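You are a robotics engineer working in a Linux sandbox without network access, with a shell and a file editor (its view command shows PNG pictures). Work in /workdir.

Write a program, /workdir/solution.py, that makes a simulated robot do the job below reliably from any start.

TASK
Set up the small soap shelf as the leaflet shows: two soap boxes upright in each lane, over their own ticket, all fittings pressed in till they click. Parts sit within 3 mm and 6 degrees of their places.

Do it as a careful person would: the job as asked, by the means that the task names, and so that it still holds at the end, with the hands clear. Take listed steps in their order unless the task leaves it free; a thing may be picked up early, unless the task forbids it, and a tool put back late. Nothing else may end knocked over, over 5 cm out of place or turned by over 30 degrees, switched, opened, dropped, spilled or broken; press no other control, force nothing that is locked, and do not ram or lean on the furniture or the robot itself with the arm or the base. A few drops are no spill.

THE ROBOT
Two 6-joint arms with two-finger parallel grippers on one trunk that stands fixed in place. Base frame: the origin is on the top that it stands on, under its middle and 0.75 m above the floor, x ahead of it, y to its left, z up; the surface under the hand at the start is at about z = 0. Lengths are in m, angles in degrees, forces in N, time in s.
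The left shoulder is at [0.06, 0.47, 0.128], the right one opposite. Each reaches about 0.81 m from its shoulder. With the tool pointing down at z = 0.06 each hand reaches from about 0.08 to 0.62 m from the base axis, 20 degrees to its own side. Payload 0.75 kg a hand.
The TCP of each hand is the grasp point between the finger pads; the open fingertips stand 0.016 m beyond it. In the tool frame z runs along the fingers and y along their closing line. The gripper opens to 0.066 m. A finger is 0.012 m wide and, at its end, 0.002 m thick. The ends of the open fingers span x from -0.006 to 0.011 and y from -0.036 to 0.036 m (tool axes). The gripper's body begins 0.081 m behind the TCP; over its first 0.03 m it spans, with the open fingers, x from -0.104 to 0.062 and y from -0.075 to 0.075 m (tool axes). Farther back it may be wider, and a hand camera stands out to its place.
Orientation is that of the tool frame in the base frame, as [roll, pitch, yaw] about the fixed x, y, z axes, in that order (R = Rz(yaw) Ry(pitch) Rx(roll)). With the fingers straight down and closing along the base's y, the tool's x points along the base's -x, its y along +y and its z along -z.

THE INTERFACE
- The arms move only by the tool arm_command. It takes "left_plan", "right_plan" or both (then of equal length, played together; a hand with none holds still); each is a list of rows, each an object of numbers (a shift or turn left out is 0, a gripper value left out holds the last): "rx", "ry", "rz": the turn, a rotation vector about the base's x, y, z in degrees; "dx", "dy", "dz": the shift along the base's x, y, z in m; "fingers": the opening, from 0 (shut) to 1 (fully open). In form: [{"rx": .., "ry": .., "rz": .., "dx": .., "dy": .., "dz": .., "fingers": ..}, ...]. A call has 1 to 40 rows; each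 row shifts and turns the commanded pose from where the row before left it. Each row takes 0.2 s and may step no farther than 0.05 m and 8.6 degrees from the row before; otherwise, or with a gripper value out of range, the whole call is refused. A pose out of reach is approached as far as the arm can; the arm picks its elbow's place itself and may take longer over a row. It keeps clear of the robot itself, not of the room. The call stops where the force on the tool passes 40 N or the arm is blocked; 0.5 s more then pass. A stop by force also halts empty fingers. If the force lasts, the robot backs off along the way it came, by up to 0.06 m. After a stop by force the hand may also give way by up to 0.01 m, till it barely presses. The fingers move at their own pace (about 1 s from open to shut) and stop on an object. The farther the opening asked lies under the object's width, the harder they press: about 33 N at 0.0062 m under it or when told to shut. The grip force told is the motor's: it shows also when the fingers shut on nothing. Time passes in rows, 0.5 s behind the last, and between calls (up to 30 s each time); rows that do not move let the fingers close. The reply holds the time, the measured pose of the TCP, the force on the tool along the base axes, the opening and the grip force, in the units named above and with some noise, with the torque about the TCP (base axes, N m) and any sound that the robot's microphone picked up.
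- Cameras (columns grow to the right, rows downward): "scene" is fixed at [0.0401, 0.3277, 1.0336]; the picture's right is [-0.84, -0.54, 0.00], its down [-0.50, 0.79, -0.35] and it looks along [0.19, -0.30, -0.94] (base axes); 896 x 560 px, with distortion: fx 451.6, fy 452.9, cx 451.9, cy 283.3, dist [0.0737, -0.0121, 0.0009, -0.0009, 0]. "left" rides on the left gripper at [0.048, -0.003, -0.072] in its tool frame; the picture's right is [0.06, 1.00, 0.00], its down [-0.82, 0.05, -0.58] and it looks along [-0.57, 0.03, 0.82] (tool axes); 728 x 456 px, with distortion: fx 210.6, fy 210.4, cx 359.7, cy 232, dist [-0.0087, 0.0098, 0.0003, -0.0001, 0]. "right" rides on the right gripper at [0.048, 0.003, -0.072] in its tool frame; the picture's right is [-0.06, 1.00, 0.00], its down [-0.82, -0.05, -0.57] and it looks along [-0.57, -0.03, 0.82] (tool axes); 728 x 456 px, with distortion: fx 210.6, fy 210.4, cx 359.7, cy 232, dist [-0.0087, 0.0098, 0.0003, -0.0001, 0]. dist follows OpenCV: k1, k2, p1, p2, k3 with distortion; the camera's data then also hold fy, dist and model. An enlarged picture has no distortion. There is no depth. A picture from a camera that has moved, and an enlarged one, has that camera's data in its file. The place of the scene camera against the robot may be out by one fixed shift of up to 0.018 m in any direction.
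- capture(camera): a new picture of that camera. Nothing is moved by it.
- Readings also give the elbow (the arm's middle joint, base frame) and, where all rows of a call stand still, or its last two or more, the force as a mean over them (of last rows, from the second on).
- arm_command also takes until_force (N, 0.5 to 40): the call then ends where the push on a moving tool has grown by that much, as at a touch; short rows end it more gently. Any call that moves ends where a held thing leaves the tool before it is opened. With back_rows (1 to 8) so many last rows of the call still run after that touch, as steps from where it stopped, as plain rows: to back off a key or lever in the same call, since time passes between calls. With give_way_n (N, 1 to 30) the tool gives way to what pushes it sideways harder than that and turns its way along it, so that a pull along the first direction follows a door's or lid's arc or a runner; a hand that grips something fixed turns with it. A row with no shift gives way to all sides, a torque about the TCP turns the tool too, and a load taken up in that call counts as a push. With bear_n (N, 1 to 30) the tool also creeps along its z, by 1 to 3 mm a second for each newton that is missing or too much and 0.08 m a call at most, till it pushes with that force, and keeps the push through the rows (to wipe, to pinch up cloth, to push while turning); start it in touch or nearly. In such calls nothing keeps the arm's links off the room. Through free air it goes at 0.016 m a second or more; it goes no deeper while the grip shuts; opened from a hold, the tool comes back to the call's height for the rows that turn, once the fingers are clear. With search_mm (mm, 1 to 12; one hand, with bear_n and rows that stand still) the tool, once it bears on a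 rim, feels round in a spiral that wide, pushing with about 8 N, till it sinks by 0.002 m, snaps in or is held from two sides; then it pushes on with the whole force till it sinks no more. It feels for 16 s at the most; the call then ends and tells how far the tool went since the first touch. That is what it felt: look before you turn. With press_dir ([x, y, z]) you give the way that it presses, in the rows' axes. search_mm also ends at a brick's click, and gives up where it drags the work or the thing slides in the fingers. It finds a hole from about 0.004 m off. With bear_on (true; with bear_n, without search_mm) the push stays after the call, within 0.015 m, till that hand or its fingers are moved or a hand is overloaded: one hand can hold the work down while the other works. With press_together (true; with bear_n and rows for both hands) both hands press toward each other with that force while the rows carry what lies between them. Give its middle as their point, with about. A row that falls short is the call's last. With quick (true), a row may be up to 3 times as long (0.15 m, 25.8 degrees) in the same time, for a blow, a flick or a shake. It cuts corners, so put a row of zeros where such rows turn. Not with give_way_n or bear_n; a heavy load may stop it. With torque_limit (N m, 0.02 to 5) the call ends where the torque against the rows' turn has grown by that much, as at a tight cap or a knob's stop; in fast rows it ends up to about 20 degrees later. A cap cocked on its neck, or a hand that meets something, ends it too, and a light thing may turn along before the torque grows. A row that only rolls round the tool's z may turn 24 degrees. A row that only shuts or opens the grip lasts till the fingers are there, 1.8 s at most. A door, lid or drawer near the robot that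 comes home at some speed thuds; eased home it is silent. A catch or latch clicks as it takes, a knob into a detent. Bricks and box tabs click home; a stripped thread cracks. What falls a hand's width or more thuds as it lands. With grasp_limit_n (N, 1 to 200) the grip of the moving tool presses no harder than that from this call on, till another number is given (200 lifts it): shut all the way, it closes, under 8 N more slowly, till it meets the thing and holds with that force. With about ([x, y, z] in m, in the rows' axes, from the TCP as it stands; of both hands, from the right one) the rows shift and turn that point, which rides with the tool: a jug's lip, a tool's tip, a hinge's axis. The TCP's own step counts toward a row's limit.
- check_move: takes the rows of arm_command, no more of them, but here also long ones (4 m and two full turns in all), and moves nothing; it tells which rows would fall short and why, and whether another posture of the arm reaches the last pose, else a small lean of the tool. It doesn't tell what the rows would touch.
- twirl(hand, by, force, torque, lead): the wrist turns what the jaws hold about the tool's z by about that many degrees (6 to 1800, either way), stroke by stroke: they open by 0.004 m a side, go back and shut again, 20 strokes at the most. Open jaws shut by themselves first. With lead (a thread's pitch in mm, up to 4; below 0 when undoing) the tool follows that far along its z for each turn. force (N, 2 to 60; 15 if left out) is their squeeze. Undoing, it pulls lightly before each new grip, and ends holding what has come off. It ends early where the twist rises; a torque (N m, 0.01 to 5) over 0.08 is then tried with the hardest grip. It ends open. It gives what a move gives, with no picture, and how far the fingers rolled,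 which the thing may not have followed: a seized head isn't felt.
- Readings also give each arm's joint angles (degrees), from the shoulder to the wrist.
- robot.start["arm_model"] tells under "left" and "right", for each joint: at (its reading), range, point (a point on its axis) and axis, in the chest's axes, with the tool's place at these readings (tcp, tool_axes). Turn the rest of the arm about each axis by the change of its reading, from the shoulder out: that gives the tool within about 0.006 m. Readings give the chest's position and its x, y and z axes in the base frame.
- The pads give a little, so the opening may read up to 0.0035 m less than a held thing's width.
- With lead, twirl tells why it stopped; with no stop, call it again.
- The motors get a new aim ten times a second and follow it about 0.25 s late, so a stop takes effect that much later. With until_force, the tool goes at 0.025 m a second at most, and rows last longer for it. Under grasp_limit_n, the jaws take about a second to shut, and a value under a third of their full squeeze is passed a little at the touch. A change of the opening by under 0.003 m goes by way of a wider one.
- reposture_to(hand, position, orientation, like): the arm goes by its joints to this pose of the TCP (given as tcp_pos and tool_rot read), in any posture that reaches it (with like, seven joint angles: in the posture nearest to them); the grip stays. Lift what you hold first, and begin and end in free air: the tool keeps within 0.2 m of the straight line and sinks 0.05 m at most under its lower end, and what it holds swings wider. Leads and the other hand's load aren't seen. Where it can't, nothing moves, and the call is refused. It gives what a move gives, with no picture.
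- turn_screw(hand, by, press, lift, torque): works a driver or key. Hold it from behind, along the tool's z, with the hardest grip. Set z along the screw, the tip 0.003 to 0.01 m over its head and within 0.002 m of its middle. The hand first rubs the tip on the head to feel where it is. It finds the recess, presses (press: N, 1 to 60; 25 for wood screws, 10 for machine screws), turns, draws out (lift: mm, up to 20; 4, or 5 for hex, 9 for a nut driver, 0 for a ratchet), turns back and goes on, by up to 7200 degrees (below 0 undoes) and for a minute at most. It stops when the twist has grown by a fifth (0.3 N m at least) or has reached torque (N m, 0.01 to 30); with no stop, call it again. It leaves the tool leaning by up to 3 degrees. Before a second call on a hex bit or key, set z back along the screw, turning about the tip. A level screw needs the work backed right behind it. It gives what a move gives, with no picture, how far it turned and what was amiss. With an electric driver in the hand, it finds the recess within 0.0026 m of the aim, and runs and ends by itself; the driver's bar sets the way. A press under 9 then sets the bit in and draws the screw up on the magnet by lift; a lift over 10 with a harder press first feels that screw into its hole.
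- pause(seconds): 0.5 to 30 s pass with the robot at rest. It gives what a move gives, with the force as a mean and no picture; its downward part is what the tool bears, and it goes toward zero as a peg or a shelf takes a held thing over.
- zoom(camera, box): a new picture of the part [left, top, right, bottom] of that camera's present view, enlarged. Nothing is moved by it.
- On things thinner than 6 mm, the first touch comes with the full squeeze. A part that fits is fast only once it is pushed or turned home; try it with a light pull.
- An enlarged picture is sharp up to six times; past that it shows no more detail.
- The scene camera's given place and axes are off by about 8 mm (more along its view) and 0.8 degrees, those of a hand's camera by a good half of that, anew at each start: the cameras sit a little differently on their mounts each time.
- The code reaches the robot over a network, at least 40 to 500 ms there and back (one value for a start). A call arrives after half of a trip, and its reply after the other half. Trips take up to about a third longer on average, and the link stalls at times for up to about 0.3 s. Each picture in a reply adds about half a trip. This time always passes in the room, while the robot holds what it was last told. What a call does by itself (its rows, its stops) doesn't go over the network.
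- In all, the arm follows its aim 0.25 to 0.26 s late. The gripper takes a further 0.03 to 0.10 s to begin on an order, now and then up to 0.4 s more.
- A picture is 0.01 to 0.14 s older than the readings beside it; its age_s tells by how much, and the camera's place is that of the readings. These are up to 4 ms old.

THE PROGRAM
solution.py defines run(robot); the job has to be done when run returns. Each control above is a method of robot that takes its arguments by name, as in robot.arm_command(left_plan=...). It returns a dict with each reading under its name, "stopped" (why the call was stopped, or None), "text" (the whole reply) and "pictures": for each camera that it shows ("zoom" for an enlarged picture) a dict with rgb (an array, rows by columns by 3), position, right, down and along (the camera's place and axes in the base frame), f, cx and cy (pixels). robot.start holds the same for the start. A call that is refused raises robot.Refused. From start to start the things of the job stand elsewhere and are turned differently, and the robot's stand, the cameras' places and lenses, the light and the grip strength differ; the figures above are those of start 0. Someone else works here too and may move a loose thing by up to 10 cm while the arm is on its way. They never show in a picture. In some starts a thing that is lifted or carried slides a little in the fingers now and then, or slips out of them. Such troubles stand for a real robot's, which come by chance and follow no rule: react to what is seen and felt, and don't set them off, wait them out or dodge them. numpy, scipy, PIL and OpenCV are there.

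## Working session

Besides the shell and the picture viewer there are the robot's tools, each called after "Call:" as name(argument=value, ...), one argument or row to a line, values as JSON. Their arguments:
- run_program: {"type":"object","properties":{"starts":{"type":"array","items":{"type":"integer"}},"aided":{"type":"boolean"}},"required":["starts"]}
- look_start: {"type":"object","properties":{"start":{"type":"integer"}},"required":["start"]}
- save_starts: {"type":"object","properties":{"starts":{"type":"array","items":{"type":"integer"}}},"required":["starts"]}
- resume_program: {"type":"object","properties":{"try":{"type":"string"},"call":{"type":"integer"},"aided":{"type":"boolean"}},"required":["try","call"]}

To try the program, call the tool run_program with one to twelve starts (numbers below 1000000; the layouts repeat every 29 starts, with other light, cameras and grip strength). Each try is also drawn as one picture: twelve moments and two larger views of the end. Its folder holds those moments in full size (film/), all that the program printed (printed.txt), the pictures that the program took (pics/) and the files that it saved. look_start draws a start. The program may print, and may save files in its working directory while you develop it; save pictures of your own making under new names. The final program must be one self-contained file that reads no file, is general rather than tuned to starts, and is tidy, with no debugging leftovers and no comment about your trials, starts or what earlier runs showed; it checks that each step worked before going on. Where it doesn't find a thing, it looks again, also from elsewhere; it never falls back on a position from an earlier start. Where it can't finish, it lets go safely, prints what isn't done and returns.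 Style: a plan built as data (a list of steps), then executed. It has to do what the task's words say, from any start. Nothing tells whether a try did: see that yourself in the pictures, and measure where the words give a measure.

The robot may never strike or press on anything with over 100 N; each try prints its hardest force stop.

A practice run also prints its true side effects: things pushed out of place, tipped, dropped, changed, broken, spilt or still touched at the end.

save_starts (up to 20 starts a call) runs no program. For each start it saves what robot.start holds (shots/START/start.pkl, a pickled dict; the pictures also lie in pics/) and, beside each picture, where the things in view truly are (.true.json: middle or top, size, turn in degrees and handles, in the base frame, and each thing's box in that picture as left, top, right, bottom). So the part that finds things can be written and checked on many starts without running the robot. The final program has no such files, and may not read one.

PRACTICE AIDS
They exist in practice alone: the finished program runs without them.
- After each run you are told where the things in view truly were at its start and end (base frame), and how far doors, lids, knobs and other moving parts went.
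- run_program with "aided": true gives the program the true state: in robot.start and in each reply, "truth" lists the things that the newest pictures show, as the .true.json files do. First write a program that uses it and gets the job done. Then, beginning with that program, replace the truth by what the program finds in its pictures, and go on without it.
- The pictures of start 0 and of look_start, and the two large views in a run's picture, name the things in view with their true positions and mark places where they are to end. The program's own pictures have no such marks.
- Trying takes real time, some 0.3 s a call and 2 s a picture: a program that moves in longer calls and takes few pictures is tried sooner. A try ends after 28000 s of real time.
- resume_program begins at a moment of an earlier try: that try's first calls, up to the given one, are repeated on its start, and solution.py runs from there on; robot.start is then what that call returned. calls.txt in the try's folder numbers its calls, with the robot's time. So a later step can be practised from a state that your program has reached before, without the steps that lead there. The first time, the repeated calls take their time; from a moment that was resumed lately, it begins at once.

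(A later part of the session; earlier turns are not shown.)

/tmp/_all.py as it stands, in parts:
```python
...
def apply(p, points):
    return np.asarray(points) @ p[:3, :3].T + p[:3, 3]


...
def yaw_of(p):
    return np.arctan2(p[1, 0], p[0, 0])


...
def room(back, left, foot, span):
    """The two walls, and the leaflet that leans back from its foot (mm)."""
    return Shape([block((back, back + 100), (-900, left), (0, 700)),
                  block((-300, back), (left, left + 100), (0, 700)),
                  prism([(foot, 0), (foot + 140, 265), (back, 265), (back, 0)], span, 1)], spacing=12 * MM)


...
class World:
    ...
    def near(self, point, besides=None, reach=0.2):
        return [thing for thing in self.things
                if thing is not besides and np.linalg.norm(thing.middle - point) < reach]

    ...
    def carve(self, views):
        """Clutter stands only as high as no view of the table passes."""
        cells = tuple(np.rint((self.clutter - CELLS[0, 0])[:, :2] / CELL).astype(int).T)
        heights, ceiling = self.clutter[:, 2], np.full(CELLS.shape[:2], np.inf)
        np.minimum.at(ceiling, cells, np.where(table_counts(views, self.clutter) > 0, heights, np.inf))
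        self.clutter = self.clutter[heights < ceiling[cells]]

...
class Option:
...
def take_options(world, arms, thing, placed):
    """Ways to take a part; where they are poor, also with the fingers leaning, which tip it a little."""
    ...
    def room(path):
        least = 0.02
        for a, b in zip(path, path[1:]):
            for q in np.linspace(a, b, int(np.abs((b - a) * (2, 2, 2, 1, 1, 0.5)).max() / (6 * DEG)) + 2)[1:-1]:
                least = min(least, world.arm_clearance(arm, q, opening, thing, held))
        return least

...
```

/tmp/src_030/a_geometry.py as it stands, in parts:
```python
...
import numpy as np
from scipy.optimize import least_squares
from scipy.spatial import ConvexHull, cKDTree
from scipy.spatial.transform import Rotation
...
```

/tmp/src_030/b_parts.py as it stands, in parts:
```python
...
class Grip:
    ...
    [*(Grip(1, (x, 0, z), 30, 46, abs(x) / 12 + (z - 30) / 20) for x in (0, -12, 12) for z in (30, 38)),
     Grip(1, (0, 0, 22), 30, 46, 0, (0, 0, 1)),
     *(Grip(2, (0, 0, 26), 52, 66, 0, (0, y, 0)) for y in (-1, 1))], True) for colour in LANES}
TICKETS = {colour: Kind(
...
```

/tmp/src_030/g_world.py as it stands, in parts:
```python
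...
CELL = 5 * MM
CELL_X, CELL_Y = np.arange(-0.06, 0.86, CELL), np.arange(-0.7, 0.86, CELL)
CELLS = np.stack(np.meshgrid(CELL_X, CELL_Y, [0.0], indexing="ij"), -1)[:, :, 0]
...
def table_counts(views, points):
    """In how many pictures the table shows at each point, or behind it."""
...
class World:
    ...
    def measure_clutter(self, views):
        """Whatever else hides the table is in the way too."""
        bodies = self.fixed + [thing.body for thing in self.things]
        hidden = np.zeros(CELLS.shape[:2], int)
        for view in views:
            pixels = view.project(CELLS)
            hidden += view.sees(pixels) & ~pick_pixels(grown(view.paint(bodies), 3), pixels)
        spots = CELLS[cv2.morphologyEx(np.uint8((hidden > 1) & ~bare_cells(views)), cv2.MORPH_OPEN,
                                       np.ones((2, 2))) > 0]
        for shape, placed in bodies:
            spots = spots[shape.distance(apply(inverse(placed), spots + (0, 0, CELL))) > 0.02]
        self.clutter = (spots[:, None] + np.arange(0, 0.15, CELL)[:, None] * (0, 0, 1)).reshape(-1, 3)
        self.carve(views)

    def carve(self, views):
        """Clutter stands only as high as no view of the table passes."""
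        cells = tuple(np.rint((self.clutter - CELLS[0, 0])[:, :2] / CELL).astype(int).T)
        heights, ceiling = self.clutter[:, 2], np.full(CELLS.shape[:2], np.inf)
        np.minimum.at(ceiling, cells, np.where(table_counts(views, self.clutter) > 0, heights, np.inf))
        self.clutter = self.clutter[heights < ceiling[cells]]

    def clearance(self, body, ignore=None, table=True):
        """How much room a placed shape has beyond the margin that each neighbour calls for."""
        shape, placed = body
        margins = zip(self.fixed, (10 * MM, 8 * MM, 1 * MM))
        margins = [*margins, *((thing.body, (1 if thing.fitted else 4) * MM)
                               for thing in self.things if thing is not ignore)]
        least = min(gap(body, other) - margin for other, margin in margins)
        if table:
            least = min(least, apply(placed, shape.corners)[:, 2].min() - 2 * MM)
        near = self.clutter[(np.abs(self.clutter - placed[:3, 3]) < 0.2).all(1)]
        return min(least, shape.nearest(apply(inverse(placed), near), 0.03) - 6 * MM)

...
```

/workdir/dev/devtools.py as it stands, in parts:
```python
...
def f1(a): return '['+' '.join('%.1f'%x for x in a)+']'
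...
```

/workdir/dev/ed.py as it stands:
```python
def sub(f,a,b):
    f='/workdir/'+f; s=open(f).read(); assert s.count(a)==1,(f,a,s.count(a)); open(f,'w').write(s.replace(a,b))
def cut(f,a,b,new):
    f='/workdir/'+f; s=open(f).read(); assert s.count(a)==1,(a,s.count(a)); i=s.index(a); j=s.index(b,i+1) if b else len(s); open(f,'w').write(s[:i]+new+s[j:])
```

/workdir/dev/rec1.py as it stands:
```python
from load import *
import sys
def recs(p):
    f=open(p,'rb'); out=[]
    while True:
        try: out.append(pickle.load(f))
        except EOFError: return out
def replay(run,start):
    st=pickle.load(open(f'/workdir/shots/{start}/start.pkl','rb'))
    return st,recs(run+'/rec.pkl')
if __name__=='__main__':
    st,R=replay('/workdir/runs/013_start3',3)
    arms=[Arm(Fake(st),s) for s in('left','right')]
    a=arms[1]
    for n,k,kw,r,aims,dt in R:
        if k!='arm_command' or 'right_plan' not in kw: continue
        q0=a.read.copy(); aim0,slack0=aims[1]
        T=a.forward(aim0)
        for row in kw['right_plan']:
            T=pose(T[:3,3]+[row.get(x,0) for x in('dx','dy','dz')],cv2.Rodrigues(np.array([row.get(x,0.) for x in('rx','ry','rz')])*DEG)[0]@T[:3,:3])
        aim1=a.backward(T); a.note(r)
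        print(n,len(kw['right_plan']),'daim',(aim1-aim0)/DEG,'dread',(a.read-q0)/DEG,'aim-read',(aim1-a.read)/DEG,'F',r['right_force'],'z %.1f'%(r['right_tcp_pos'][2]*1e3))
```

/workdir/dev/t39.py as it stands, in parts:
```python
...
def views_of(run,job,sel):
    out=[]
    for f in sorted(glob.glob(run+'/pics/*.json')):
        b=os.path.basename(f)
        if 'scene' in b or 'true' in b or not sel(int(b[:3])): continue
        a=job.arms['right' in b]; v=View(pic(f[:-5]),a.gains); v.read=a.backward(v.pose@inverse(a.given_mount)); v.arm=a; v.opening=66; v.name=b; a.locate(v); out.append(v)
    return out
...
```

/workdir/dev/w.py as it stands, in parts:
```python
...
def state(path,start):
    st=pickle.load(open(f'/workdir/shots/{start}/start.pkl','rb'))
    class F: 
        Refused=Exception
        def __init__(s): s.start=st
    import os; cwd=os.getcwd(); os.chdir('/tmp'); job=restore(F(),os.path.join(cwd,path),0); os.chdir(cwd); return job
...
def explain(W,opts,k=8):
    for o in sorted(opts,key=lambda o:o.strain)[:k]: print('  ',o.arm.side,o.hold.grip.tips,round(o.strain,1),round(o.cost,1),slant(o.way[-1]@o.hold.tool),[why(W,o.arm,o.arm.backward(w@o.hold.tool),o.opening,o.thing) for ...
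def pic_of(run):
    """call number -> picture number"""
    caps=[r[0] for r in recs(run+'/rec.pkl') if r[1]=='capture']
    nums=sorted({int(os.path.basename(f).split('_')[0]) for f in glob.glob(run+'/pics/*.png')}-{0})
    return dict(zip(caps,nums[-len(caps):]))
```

```bash
cd /workdir/dev; python3 t47.py '../runs/01[789]_*' '../runs/030_*' | cut -c1-200; cat > t53.py <<'E'
from w import *
job=state('../runs/030_start11/state329.pkl',11); W=job.world
t=[t for t in W.loose if t.kind is BOXES['lavender']][0]; print(t.kind.name,f1(t.middle/MM),yaw_of(t.pose)/DEG)
print([(o.kind.name,f1(o.middle/MM)) for o in W.near(t.middle,t)])
O=take_options(W,job.arms,t,t.pose); explain(W,O,24); print(min(o.cost for o in O))
import matplotlib; matplotlib.use('Agg'); import matplotlib.pyplot as P
c=W.clutter[np.argsort(W.clutter[:,2])]; P.figure(figsize=(9,12)); P.scatter(c[:,0],c[:,1],c=c[:,2],s=8); P.colorbar()
for o in W.things: q=apply(o.pose,o.kind.shape.corners); P.plot(q[:,0],q[:,1],'r.',ms=3)
for s in W.room.solids: P.plot(s.corners[:,0],s.corners[:,1],'k+')
P.axis('equal'); P.savefig('m.png')
E
python3 t53.py
```

```text
017_start1 divider at -126, 14 OK  (1.8 1.9) 6.0/11N (1.6 1.9) 5.8/20N (-0.6 -0.4) -1.1/12N
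017_start1 olive ticket at 0, -64 FAIL (-1.4 0.1) 5.2/15N
017_start1 flag at 134, -65 FAIL (-2.6 1.7) 7.7/16N (-2.4 1.5) 7.6/20N (-2.1 1.3) 7.2/22N (-1.6 1.1) 7.0/29N (-0.9 0.2) 6.5/27N (-0.6 -0.5) 5.9/29N (0.4 -1.6) 4.5/31N
017_start1 flag at 134, -65 FAIL (-1.2 1.8) 5.3/15N (-1.8 1.3) 5.3/17N (-1.6 1.0) 5.0/25N (-1.2 1.0) 4.5/27N (-0.5 0.6) 3.7/30N (-0.3 0.2) 2.5/31N
018_start5 flag at 134, -65 FAIL (-1.9 0.1) 4.8/14N (-0.6 -0.8) -0.7/12N (-0.6 -0.9) -1.0/17N (-0.6 -1.0) -1.0/20N (-0.6 -1.1) -1.2/24N (-0.5 -1.2) -1.8/26N
018_start6 flag at 134, -65 FAIL (-0.1 1.7) 6.2/16N (-0.6 1.6) 6.1/19N (-1.1 0.9) 5.8/22N (-1.2 0.6) 5.8/23N (-1.3 -0.0) 5.5/28N
018_start7 back stop at 84, 44.4 FAIL (-0.2 -4.9) 6.1/7N (-0.3 -4.9) 5.9/15N (-0.4 -4.8) 5.7/18N (-0.7 -4.6) 5.4/21N (-0.7 -4.2) 4.7/20N
019_start16 divider at -42, 14 OK  (1.8 1.6) 7.1/15N (1.4 1.4) 6.8/18N (1.0 1.1) 6.3/18N (0.0 -0.3) 0.5/19N
019_start16 divider at 42, 14 OK  (0.5 -2.0) -2.6/8N (-0.2 -0.5) -0.8/-1N (0.2 1.4) 9.2/12N (0.1 1.5) 9.1/16N (-0.0 1.2) 8.9/19N (-0.7 -0.3) 8.7/23N (-0.4 -1.8) 5.1/26N
019_start17 front fence at 84, -36 FAIL (2.5 0.2) 6.5/9N
019_start17 orange ticket at 84, - FAIL (0.9 0.8) 6.8/15N (0.6 0.4) 6.3/18N
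019_start17 flag at 134, -65 FAIL (-1.2 0.8) 7.9/18N (-1.4 1.0) 7.9/20N (-1.3 1.0) 7.9/22N (-0.9 0.6) 7.4/22N (2.0 -0.3) 5.3/26N
019_start8 lavender ticket at -84 OK  (0.5 -0.4) 9.2/16N (0.2 -0.7) 8.9/18N (-0.9 -1.4) 3.3/19N
030_start12 lavender ticket at -84 FAIL (0.5 1.8) 9.2/25N
030_start12 lavender ticket at -84 FAIL (1.8 2.0) 9.5/24N
030_start12 lavender ticket at -84 FAIL (2.6 1.1) 9.3/22N
030_start12 lavender ticket at -84 FAIL (1.3 1.8) 9.1/25N
030_start12 lavender ticket at -84 FAIL (1.2 0.4) 3.5/11N (1.4 0.6) 3.1/15N (1.4 0.7) 2.4/18N (1.4 0.6) 2.5/16N (1.9 1.4) 11.1/31N
030_start12 lavender ticket at -84 FAIL (0.3 -0.3) 8.9/23N
030_start12 lavender ticket at -84 FAIL (1.3 1.5) 11.2/28N
030_start12 lavender ticket at -84 FAIL (-0.4 1.1) 0.4/11N (0.1 1.2) 10.7/28N
030_start13 divider at 42, 14 FAIL 
030_start13 divider at 126, 14 FAIL (-0.5 0.4) 6.0/12N (-0.2 0.3) 5.4/19N
030_start13 divider at 126, 14 FAIL (-1.1 1.1) 5.8/19N
030_start13 olive ticket at 0, -64 FAIL (-0.5 0.5) 5.5/14N (-0.2 0.1) 5.1/16N
030_start13 olive ticket at 0, -64 FAIL (-0.6 -0.4) 5.2/15N
030_start13 flag at 134, -65 FAIL (0.0 0.4) 5.8/18N
divider at -126, 14 16 [-0.3  0.  -0.4] [0.4 0.5 0.7]
divider at -42, 14 16 [-0.2 -0.3 -0.6] [0.5 0.5 0.6]
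divider at 42, 14 16 [-0.2 -0.1 -0.1] [0.4 0.7 1.6]
divider at 126, 14 16 [ 0.2 -0.2 -0.1] [0.5 0.7 1.6]
front fence at -84, -36 16 [ 0.5 -0.5 -0.1] [0.7 0.4 1.4]
front fence at 0, -36 16 [ 0.6 -0.2 -0.1] [0.5 0.3 2. ]
front fence at 84, -36 16 [ 0.1 -0.4 -1.2] [1.2 0.4 1.2]
back stop at -84, 44.4 14 [-0.5 -0.1 -0.5] [0.5 0.5 0.8]
back stop at 0, 44.4 16 [-0.3 -0.1 -0.9] [0.7 0.9 0.7]
back stop at 84, 44.4 15 [ 0.8 -1.  -0.8] [1.  0.9 1. ]
lavender ticket at -84, -64.7 13 [ 0.1 -0.7 -0.3] [0.4 0.4 2.1]
olive ticket at 0, -64.7 13 [ 0.1 -0.6 -0.3] [0.4 0.5 1.1]
orange ticket at 84, -64.7 13 [ 0.2 -0.8  0. ] [0.3 0.6 0.8]
flag at 134, -65 12 [ 0.6 -0.5 -0.9] [0.7 0.7 2.1]
lavender box [510.6 -370.7 25.9] -2.5000000000000013
[('flag', '[594.7 -230.1 51.9]')]
   right (0, 0, 30) 0.0 inf 0 [[('clutter', -17)], [('clutter', -7)]]
   right (0, 0, 30) 0.0 inf 5 [[('clutter', -17)], [('clutter', -6)]]
   right (0, 0, 30) 0.0 inf 5 [[('clutter', -17)], [('clutter', -10)]]
   right (0, 0, 30) 0.1 inf 10 [[('clutter', -17)], [('clutter', -4)]]
   right (0, 0, 30) 0.1 inf 10 [[('clutter', -17)], [('clutter', -11)]]
   right (0, 0, 38) 0.2 inf 0 [[('clutter', -17)], [('clutter', -6)]]
   right (0, 0, 30) 0.2 inf 15 [[('clutter', -16)], [('clutter', -4)]]
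   right (0, 0, 30) 0.2 inf 15 [[('clutter', -17)], [('clutter', -13)]]
   right (0, 0, 38) 0.2 inf 5 [[('clutter', -16)], [('clutter', -3)]]
   right (0, 0, 38) 0.2 inf 5 [[('clutter', -17)], [('clutter', -7)]]
   right (0, 0, 38) 0.3 inf 10 [[('clutter', -16)], [('clutter', -2)]]
   right (0, 0, 38) 0.3 inf 10 [[('clutter', -17)], [('clutter', -8)]]
   right (0, 0, 30) 0.4 inf 20 [[('clutter', -16)], [('clutter', -3)]]
   right (0, 0, 30) 0.4 inf 20 [[('clutter', -17)], [('clutter', -14)]]
   right (0, 0, 38) 0.4 inf 15 [[('clutter', -15)], [('clutter', -1)]]
   right (0, 0, 38) 0.4 inf 15 [[('clutter', -17)], [('clutter', -9)]]
   right (12, 0, 30) 0.5 inf 0 [[('clutter', -17)], [('clutter', -3)]]
   right (-12, 0, 30) 0.5 inf 0 [[('clutter', -17)], [('clutter', -12)]]
   right (12, 0, 30) 0.5 inf 5 [[('clutter', -17)], [('clutter', -3)]]
   right (-12, 0, 30) 0.5 inf 5 [[('clutter', -17)], [('clutter', -10)]]
   right (12, 0, 30) 0.5 inf 5 [[('clutter', -17)], [('clutter', -5)]]
   right (-12, 0, 30) 0.5 inf 5 [[('clutter', -17)], [('clutter', -14)]]
   right (0, 0, 38) 0.6 inf 20 [[('clutter', -14)], [('clutter', 0)]]
   right (0, 0, 38) 0.6 inf 20 [[('clutter', -17)], [('clutter', -13)]]
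infTraceback (most recent call last):
  File "/workdir/dev/t53.py", line 6, in <module>
    import matplotlib; matplotlib.use('Agg'); import matplotlib.pyplot as P
    ^^^^^^^^^^^^^^^^^
ModuleNotFoundError: No module named 'matplotlib'
```

```bash
cd /workdir/dev; cat >> w.py <<'E'
def cmap(W,box=(.2,.8,-.75,-.2),s=1500):
    "top view of the clutter's heights: x up, y left"
    x0,x1,y0,y1=box; img=np.zeros((int((x1-x0)*s),int((y1-y0)*s),3),'u1'); P=lambda p:(int((y1-p[1])*s),int((x1-p[0])*s))
    for c in W.clutter[np.argsort(W.clutter[:,2])]:
        a=np.array(P(c)); cv2.rectangle(img,a-3,a+3,cv2.applyColorMap(np.uint8([[c[2]/.15*255]]),cv2.COLORMAP_JET)[0,0].tolist(),-1)
    for o in W.things: cv2.polylines(img,[cv2.convexHull(np.int32([P(p) for p in apply(o.pose,o.kind.shape.corners)]))],True,(255,255,255),1)
    for k in np.arange(0,.9,.1):
        cv2.putText(img,'%.1f'%k,(2,P((k,0))[1]),0,.4,(255,255,255)); cv2.putText(img,'%.1f'%-k,(P((0,-k))[0],12),0,.4,(255,255,255))
    return img
E
cat > t53.py <<'E'
from t39 import *
run='../runs/030_start11'; job=state(run+'/state329.pkl',11); W=job.world
a=cmap(W); P=pic_of(run); V=views_of(run,job,lambda k:k>P[max(c for c in P if c<351)]); print(len(V)); W.carve(V); b=cmap(W)
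cv2.imwrite('m.png',np.hstack([a,b]))
ims=[np.uint8(np.clip(v.rgb,0,255)) for v in V[:9]]; cv2.imwrite('n.png',cv2.resize(np.vstack([np.hstack(ims[i:i+3]) for i in (0,3,6)])[:,:,::-1],None,fx=.8,fy=.8))
E
python3 t53.py
```

```text
37
```

View /workdir/dev/m.png

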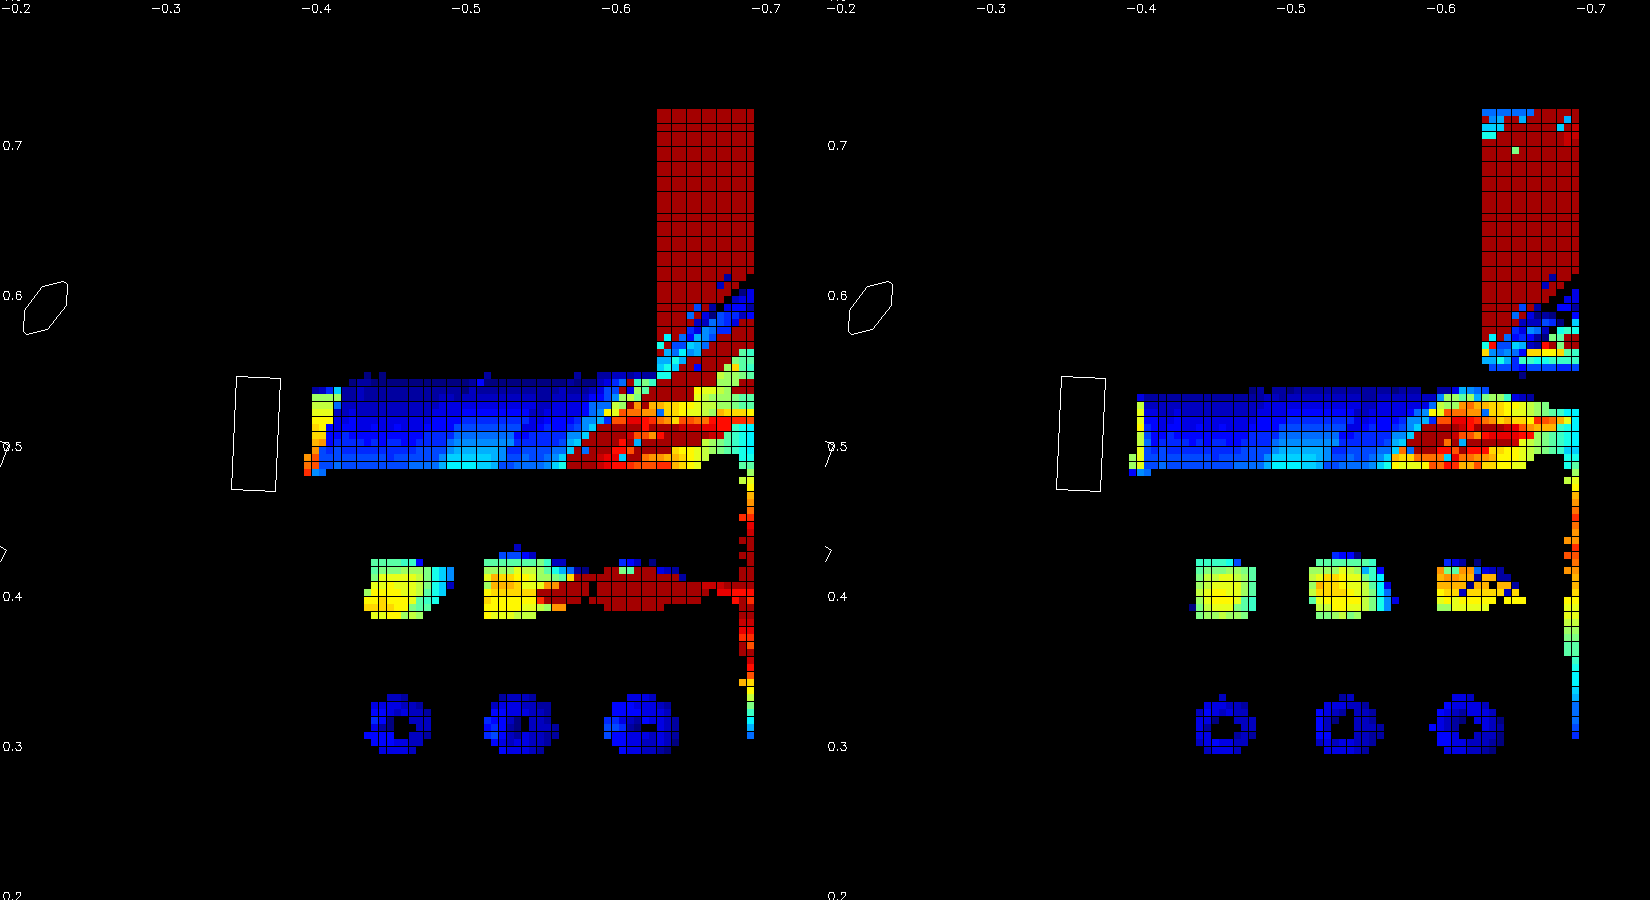

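View /workdir/dev/n.png

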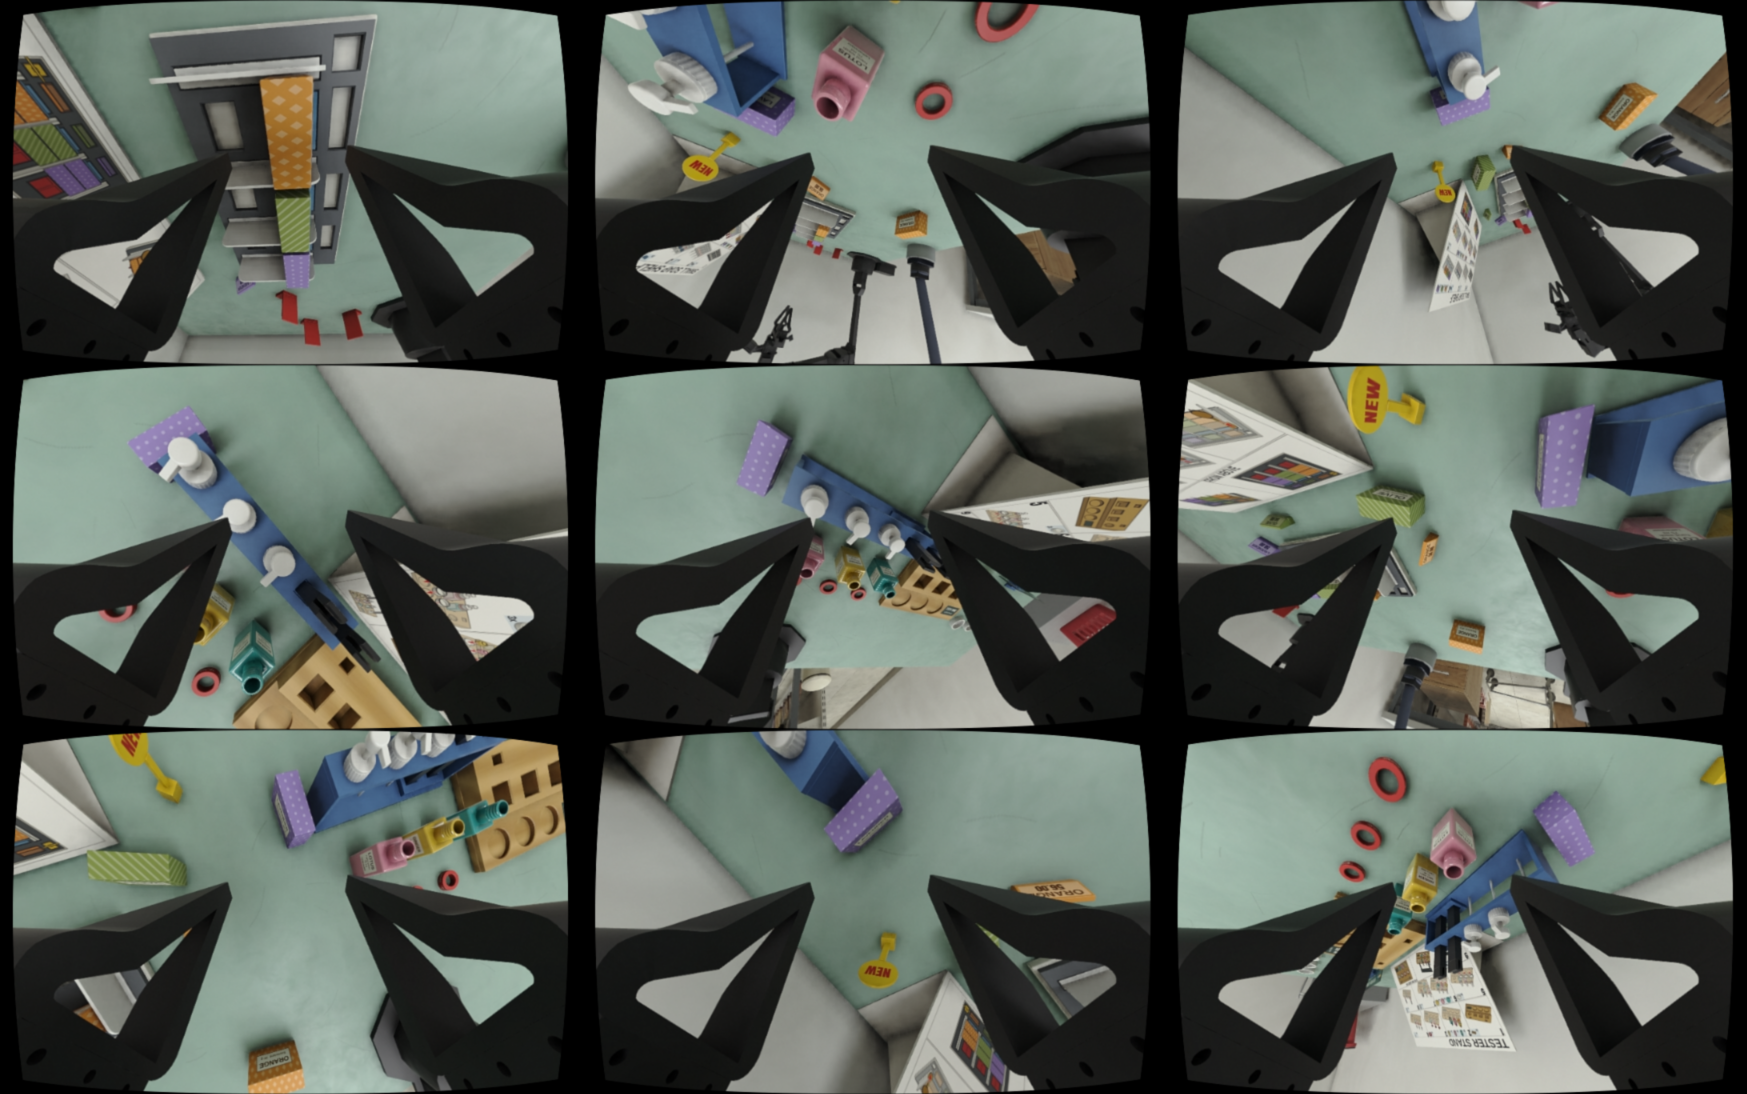

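```bash
cd /workdir/dev; python3 - <<'E'
from ed import *
cut('src/g_world.py','    def carve(self, views):','    def clearance(','''    def carve(self, views):
        """There is no clutter where a view of the table passes."""
        self.clutter = self.clutter[table_counts(views, self.clutter) == 0]

''')
E
cat > t53.py <<'E'
from t39 import *
import sys
def reclutter(run,n,st=81):
    job=state(run+f'/state{st}.pkl',n); W=job.world; P=pic_of(run); V=views_of(run,job,lambda k:0<k<=P[max(c for c in P if c<=st)]); W.measure_clutter(V); return job,P
if __name__=='__main__':
    run='../runs/030_start11'; job,P=reclutter(run,11); W=job.world
    a=cmap(W); V=views_of(run,job,lambda k:k>P[max(c for c in P if c<351)]); W.carve(V[1:5]); b=cmap(W); W.carve(V); c=cmap(W)
    cv2.imwrite('m.png',np.hstack([x[:,200:] for x in(a,b,c)]))
E
python3 t53.py
```

```text
(no output)
```

View /workdir/dev/m.png

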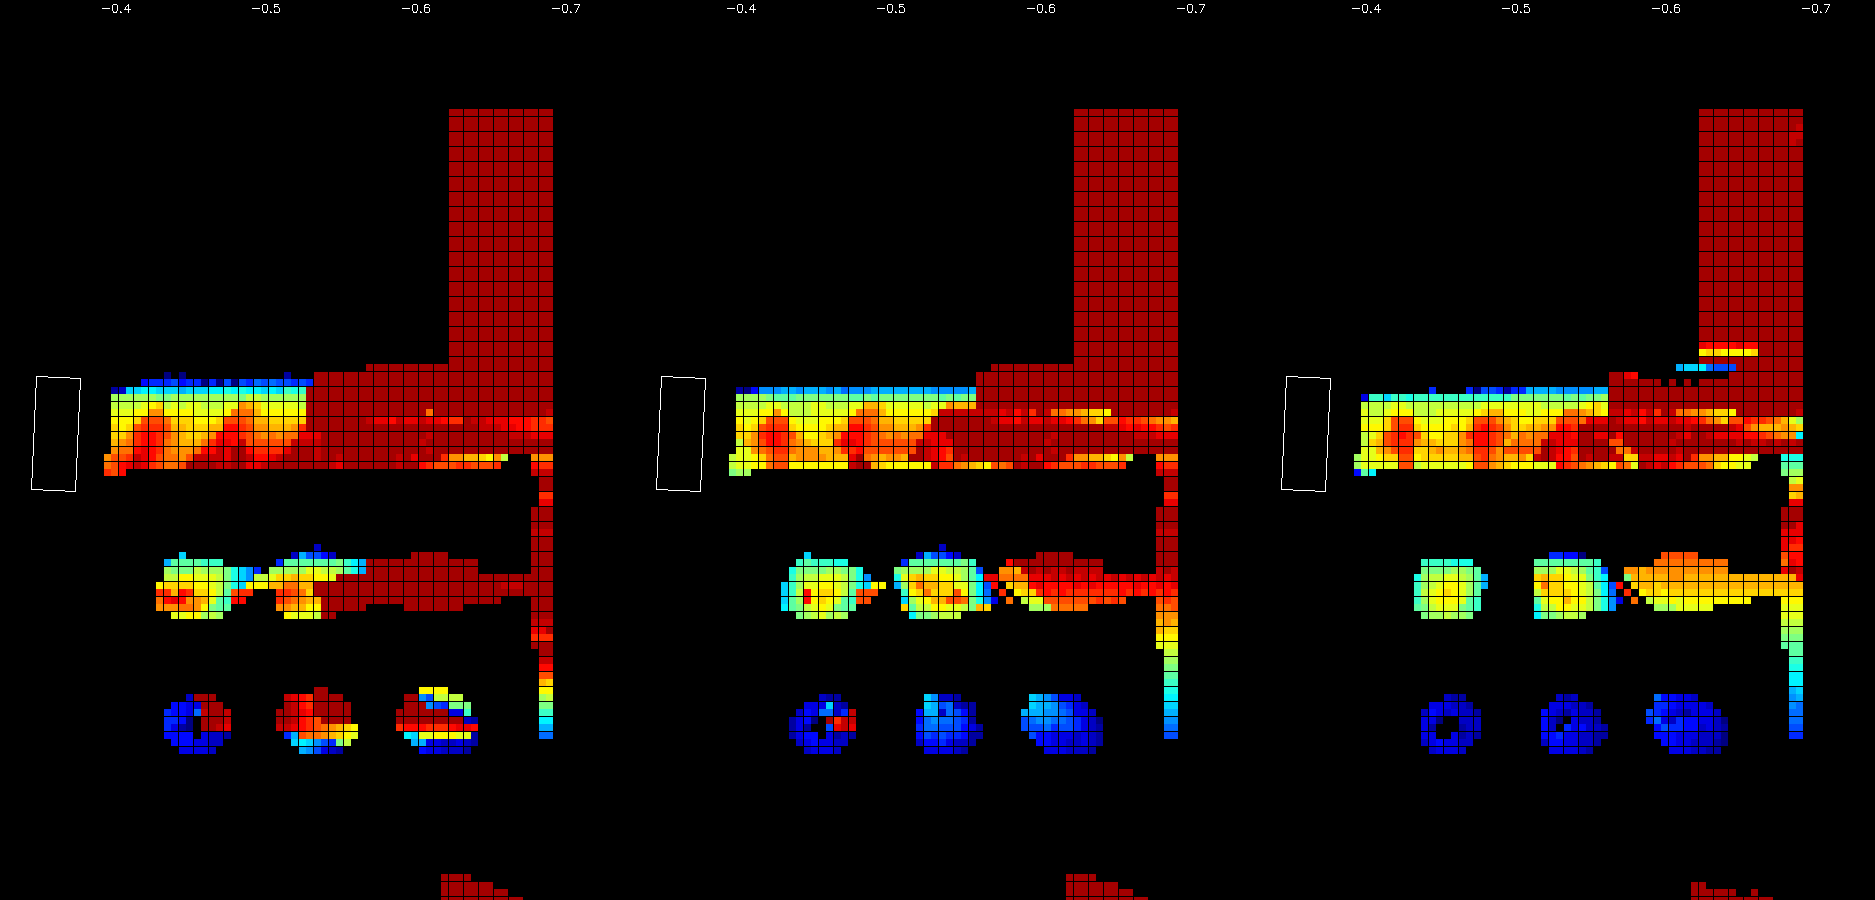

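```bash
cd /workdir/dev; python3 - <<'E'
from ed import *
cut('src/g_world.py','    def carve(self, views):','    def clearance(','''    def carve(self, views):
        """There is no clutter where a view of the table passes, and none that floats."""
        points = self.clutter[table_counts(views, self.clutter) == 0]
        cells = tuple(np.rint((points - CELLS[0, 0]) / CELL).astype(int).T)
        filled = np.zeros((len(CELL_X), len(CELL_Y), len(CELL_Z)), bool)
        filled[cells] = True
        heaps = label(filled, np.ones((3, 3, 3)))[0]
        self.clutter = points[np.isin(heaps[cells], heaps[..., 0])]

''')
sub('src/g_world.py',"CELL_X, CELL_Y = np.arange(-0.06, 0.86, CELL), np.arange(-0.7, 0.86, CELL)","CELL_X, CELL_Y, CELL_Z = (np.arange(*span, CELL) for span in ((-0.06, 0.86), (-0.7, 0.86), (0, 0.15)))")
sub('src/g_world.py',"np.arange(0, 0.15, CELL)[:, None] * (0, 0, 1)","CELL_Z[:, None] * (0, 0, 1)")
sub('src/a_geometry.py',"from scipy.optimize import least_squares\n","from scipy.ndimage import label\nfrom scipy.optimize import least_squares\n")
sub('src/b_parts.py',"""     Grip(1, (0, 0, 22), 30, 46, 0, (0, 0, 1)),
""","""     *(Grip(1, (x, 0, 40), 30, 38, 4 + abs(x) / 14) for x in (0, -28, 28)),
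     Grip(1, (0, 0, 22), 30, 46, 0, (0, 0, 1)),
""")
E
grep -n "label\b" ../src/*.py | head; cat load.py | head -12; cat > t54.py <<'E'
from t53 import *
run='../runs/030_start11'; job,P=reclutter(run,11); W=job.world; print(len(W.clutter))
a=cmap(W); V=views_of(run,job,lambda k:k>P[max(c for c in P if c<351)])
t=min(W.loose,key=lambda t:np.linalg.norm(t.middle-(.51,-.37,.026)))
for VV in ([],V[1:5],V):
    W.carve(VV); t0=time.time(); O=take_options(W,job.arms,t,t.pose); good=[o for o in O if o.cost<99]; print(len(O),len(good),time.time()-t0); explain(W,good,6)
cv2.imwrite('m.png',np.hstack([x[:,200:] for x in(a,cmap(W))]))
E
python3 t54.py
```

```text
../src/a_geometry.py:10:from scipy.ndimage import label
../src/f_find.py:163:    """A box turned as its label tells, whose upper half bears the bold name; none if in doubt."""
../src/g_world.py:106:        heaps = label(filled, np.ones((3, 3, 3)))[0]
from core import *
import json,os
from PIL import Image
class Fake:
    def __init__(s,start): s.start=start
def pic(path):
    d=json.load(open(path+'.json')); d['rgb']=np.array(Image.open(path+'.png').convert('RGB')); return d
def load(run,n,cal=True):
    st=pickle.load(open(f'/workdir/shots/{n}/start.pkl','rb'))
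    arms=[Arm(Fake(st),s) for s in('left','right')]
    base=None
    if cal:
64208
755 29 6.125142812728882
   right (0, 0, 40) 5.0 6.7 19 [[('clutter', 1)], []]
   right (0, 0, 40) 5.1 6.0 22 [[], []]
   right (-28, 0, 40) 5.3 7.1 31 [[('clutter', 0)], [('clutter', 0)]]
   right (-28, 0, 40) 5.4 6.8 31 [[('clutter', 1)], [('clutter', 1)]]
   right (0, 0, 40) 5.5 6.6 25 [[], []]
   right (0, 0, 40) 5.8 7.6 19 [[('clutter', 0)], []]
755 56 6.901431560516357
   right (-28, 0, 40) 4.2 6.1 30 [[('clutter', 0)], []]
   right (0, 0, 40) 4.9 6.4 16 [[('clutter', 1)], []]
   right (0, 0, 40) 4.9 6.2 17 [[('clutter', 2)], []]
   right (0, 0, 40) 4.9 6.6 17 [[('clutter', 1)], []]
   right (0, 0, 40) 5.0 6.0 19 [[], []]
   right (0, 0, 40) 5.0 6.8 19 [[('clutter', 0)], []]
755 65 6.794723272323608
   right (-28, 0, 40) 3.9 5.4 20 [[('clutter', 1)], []]
   right (-28, 0, 40) 4.0 4.9 30 [[], []]
   right (-28, 0, 40) 4.2 5.1 30 [[], []]
   right (28, 0, 40) 4.4 6.4 20 [[('clutter', 0)], []]
   right (0, 0, 40) 4.9 6.1 16 [[('clutter', 2)], []]
   right (0, 0, 40) 4.9 6.0 17 [[], []]
```

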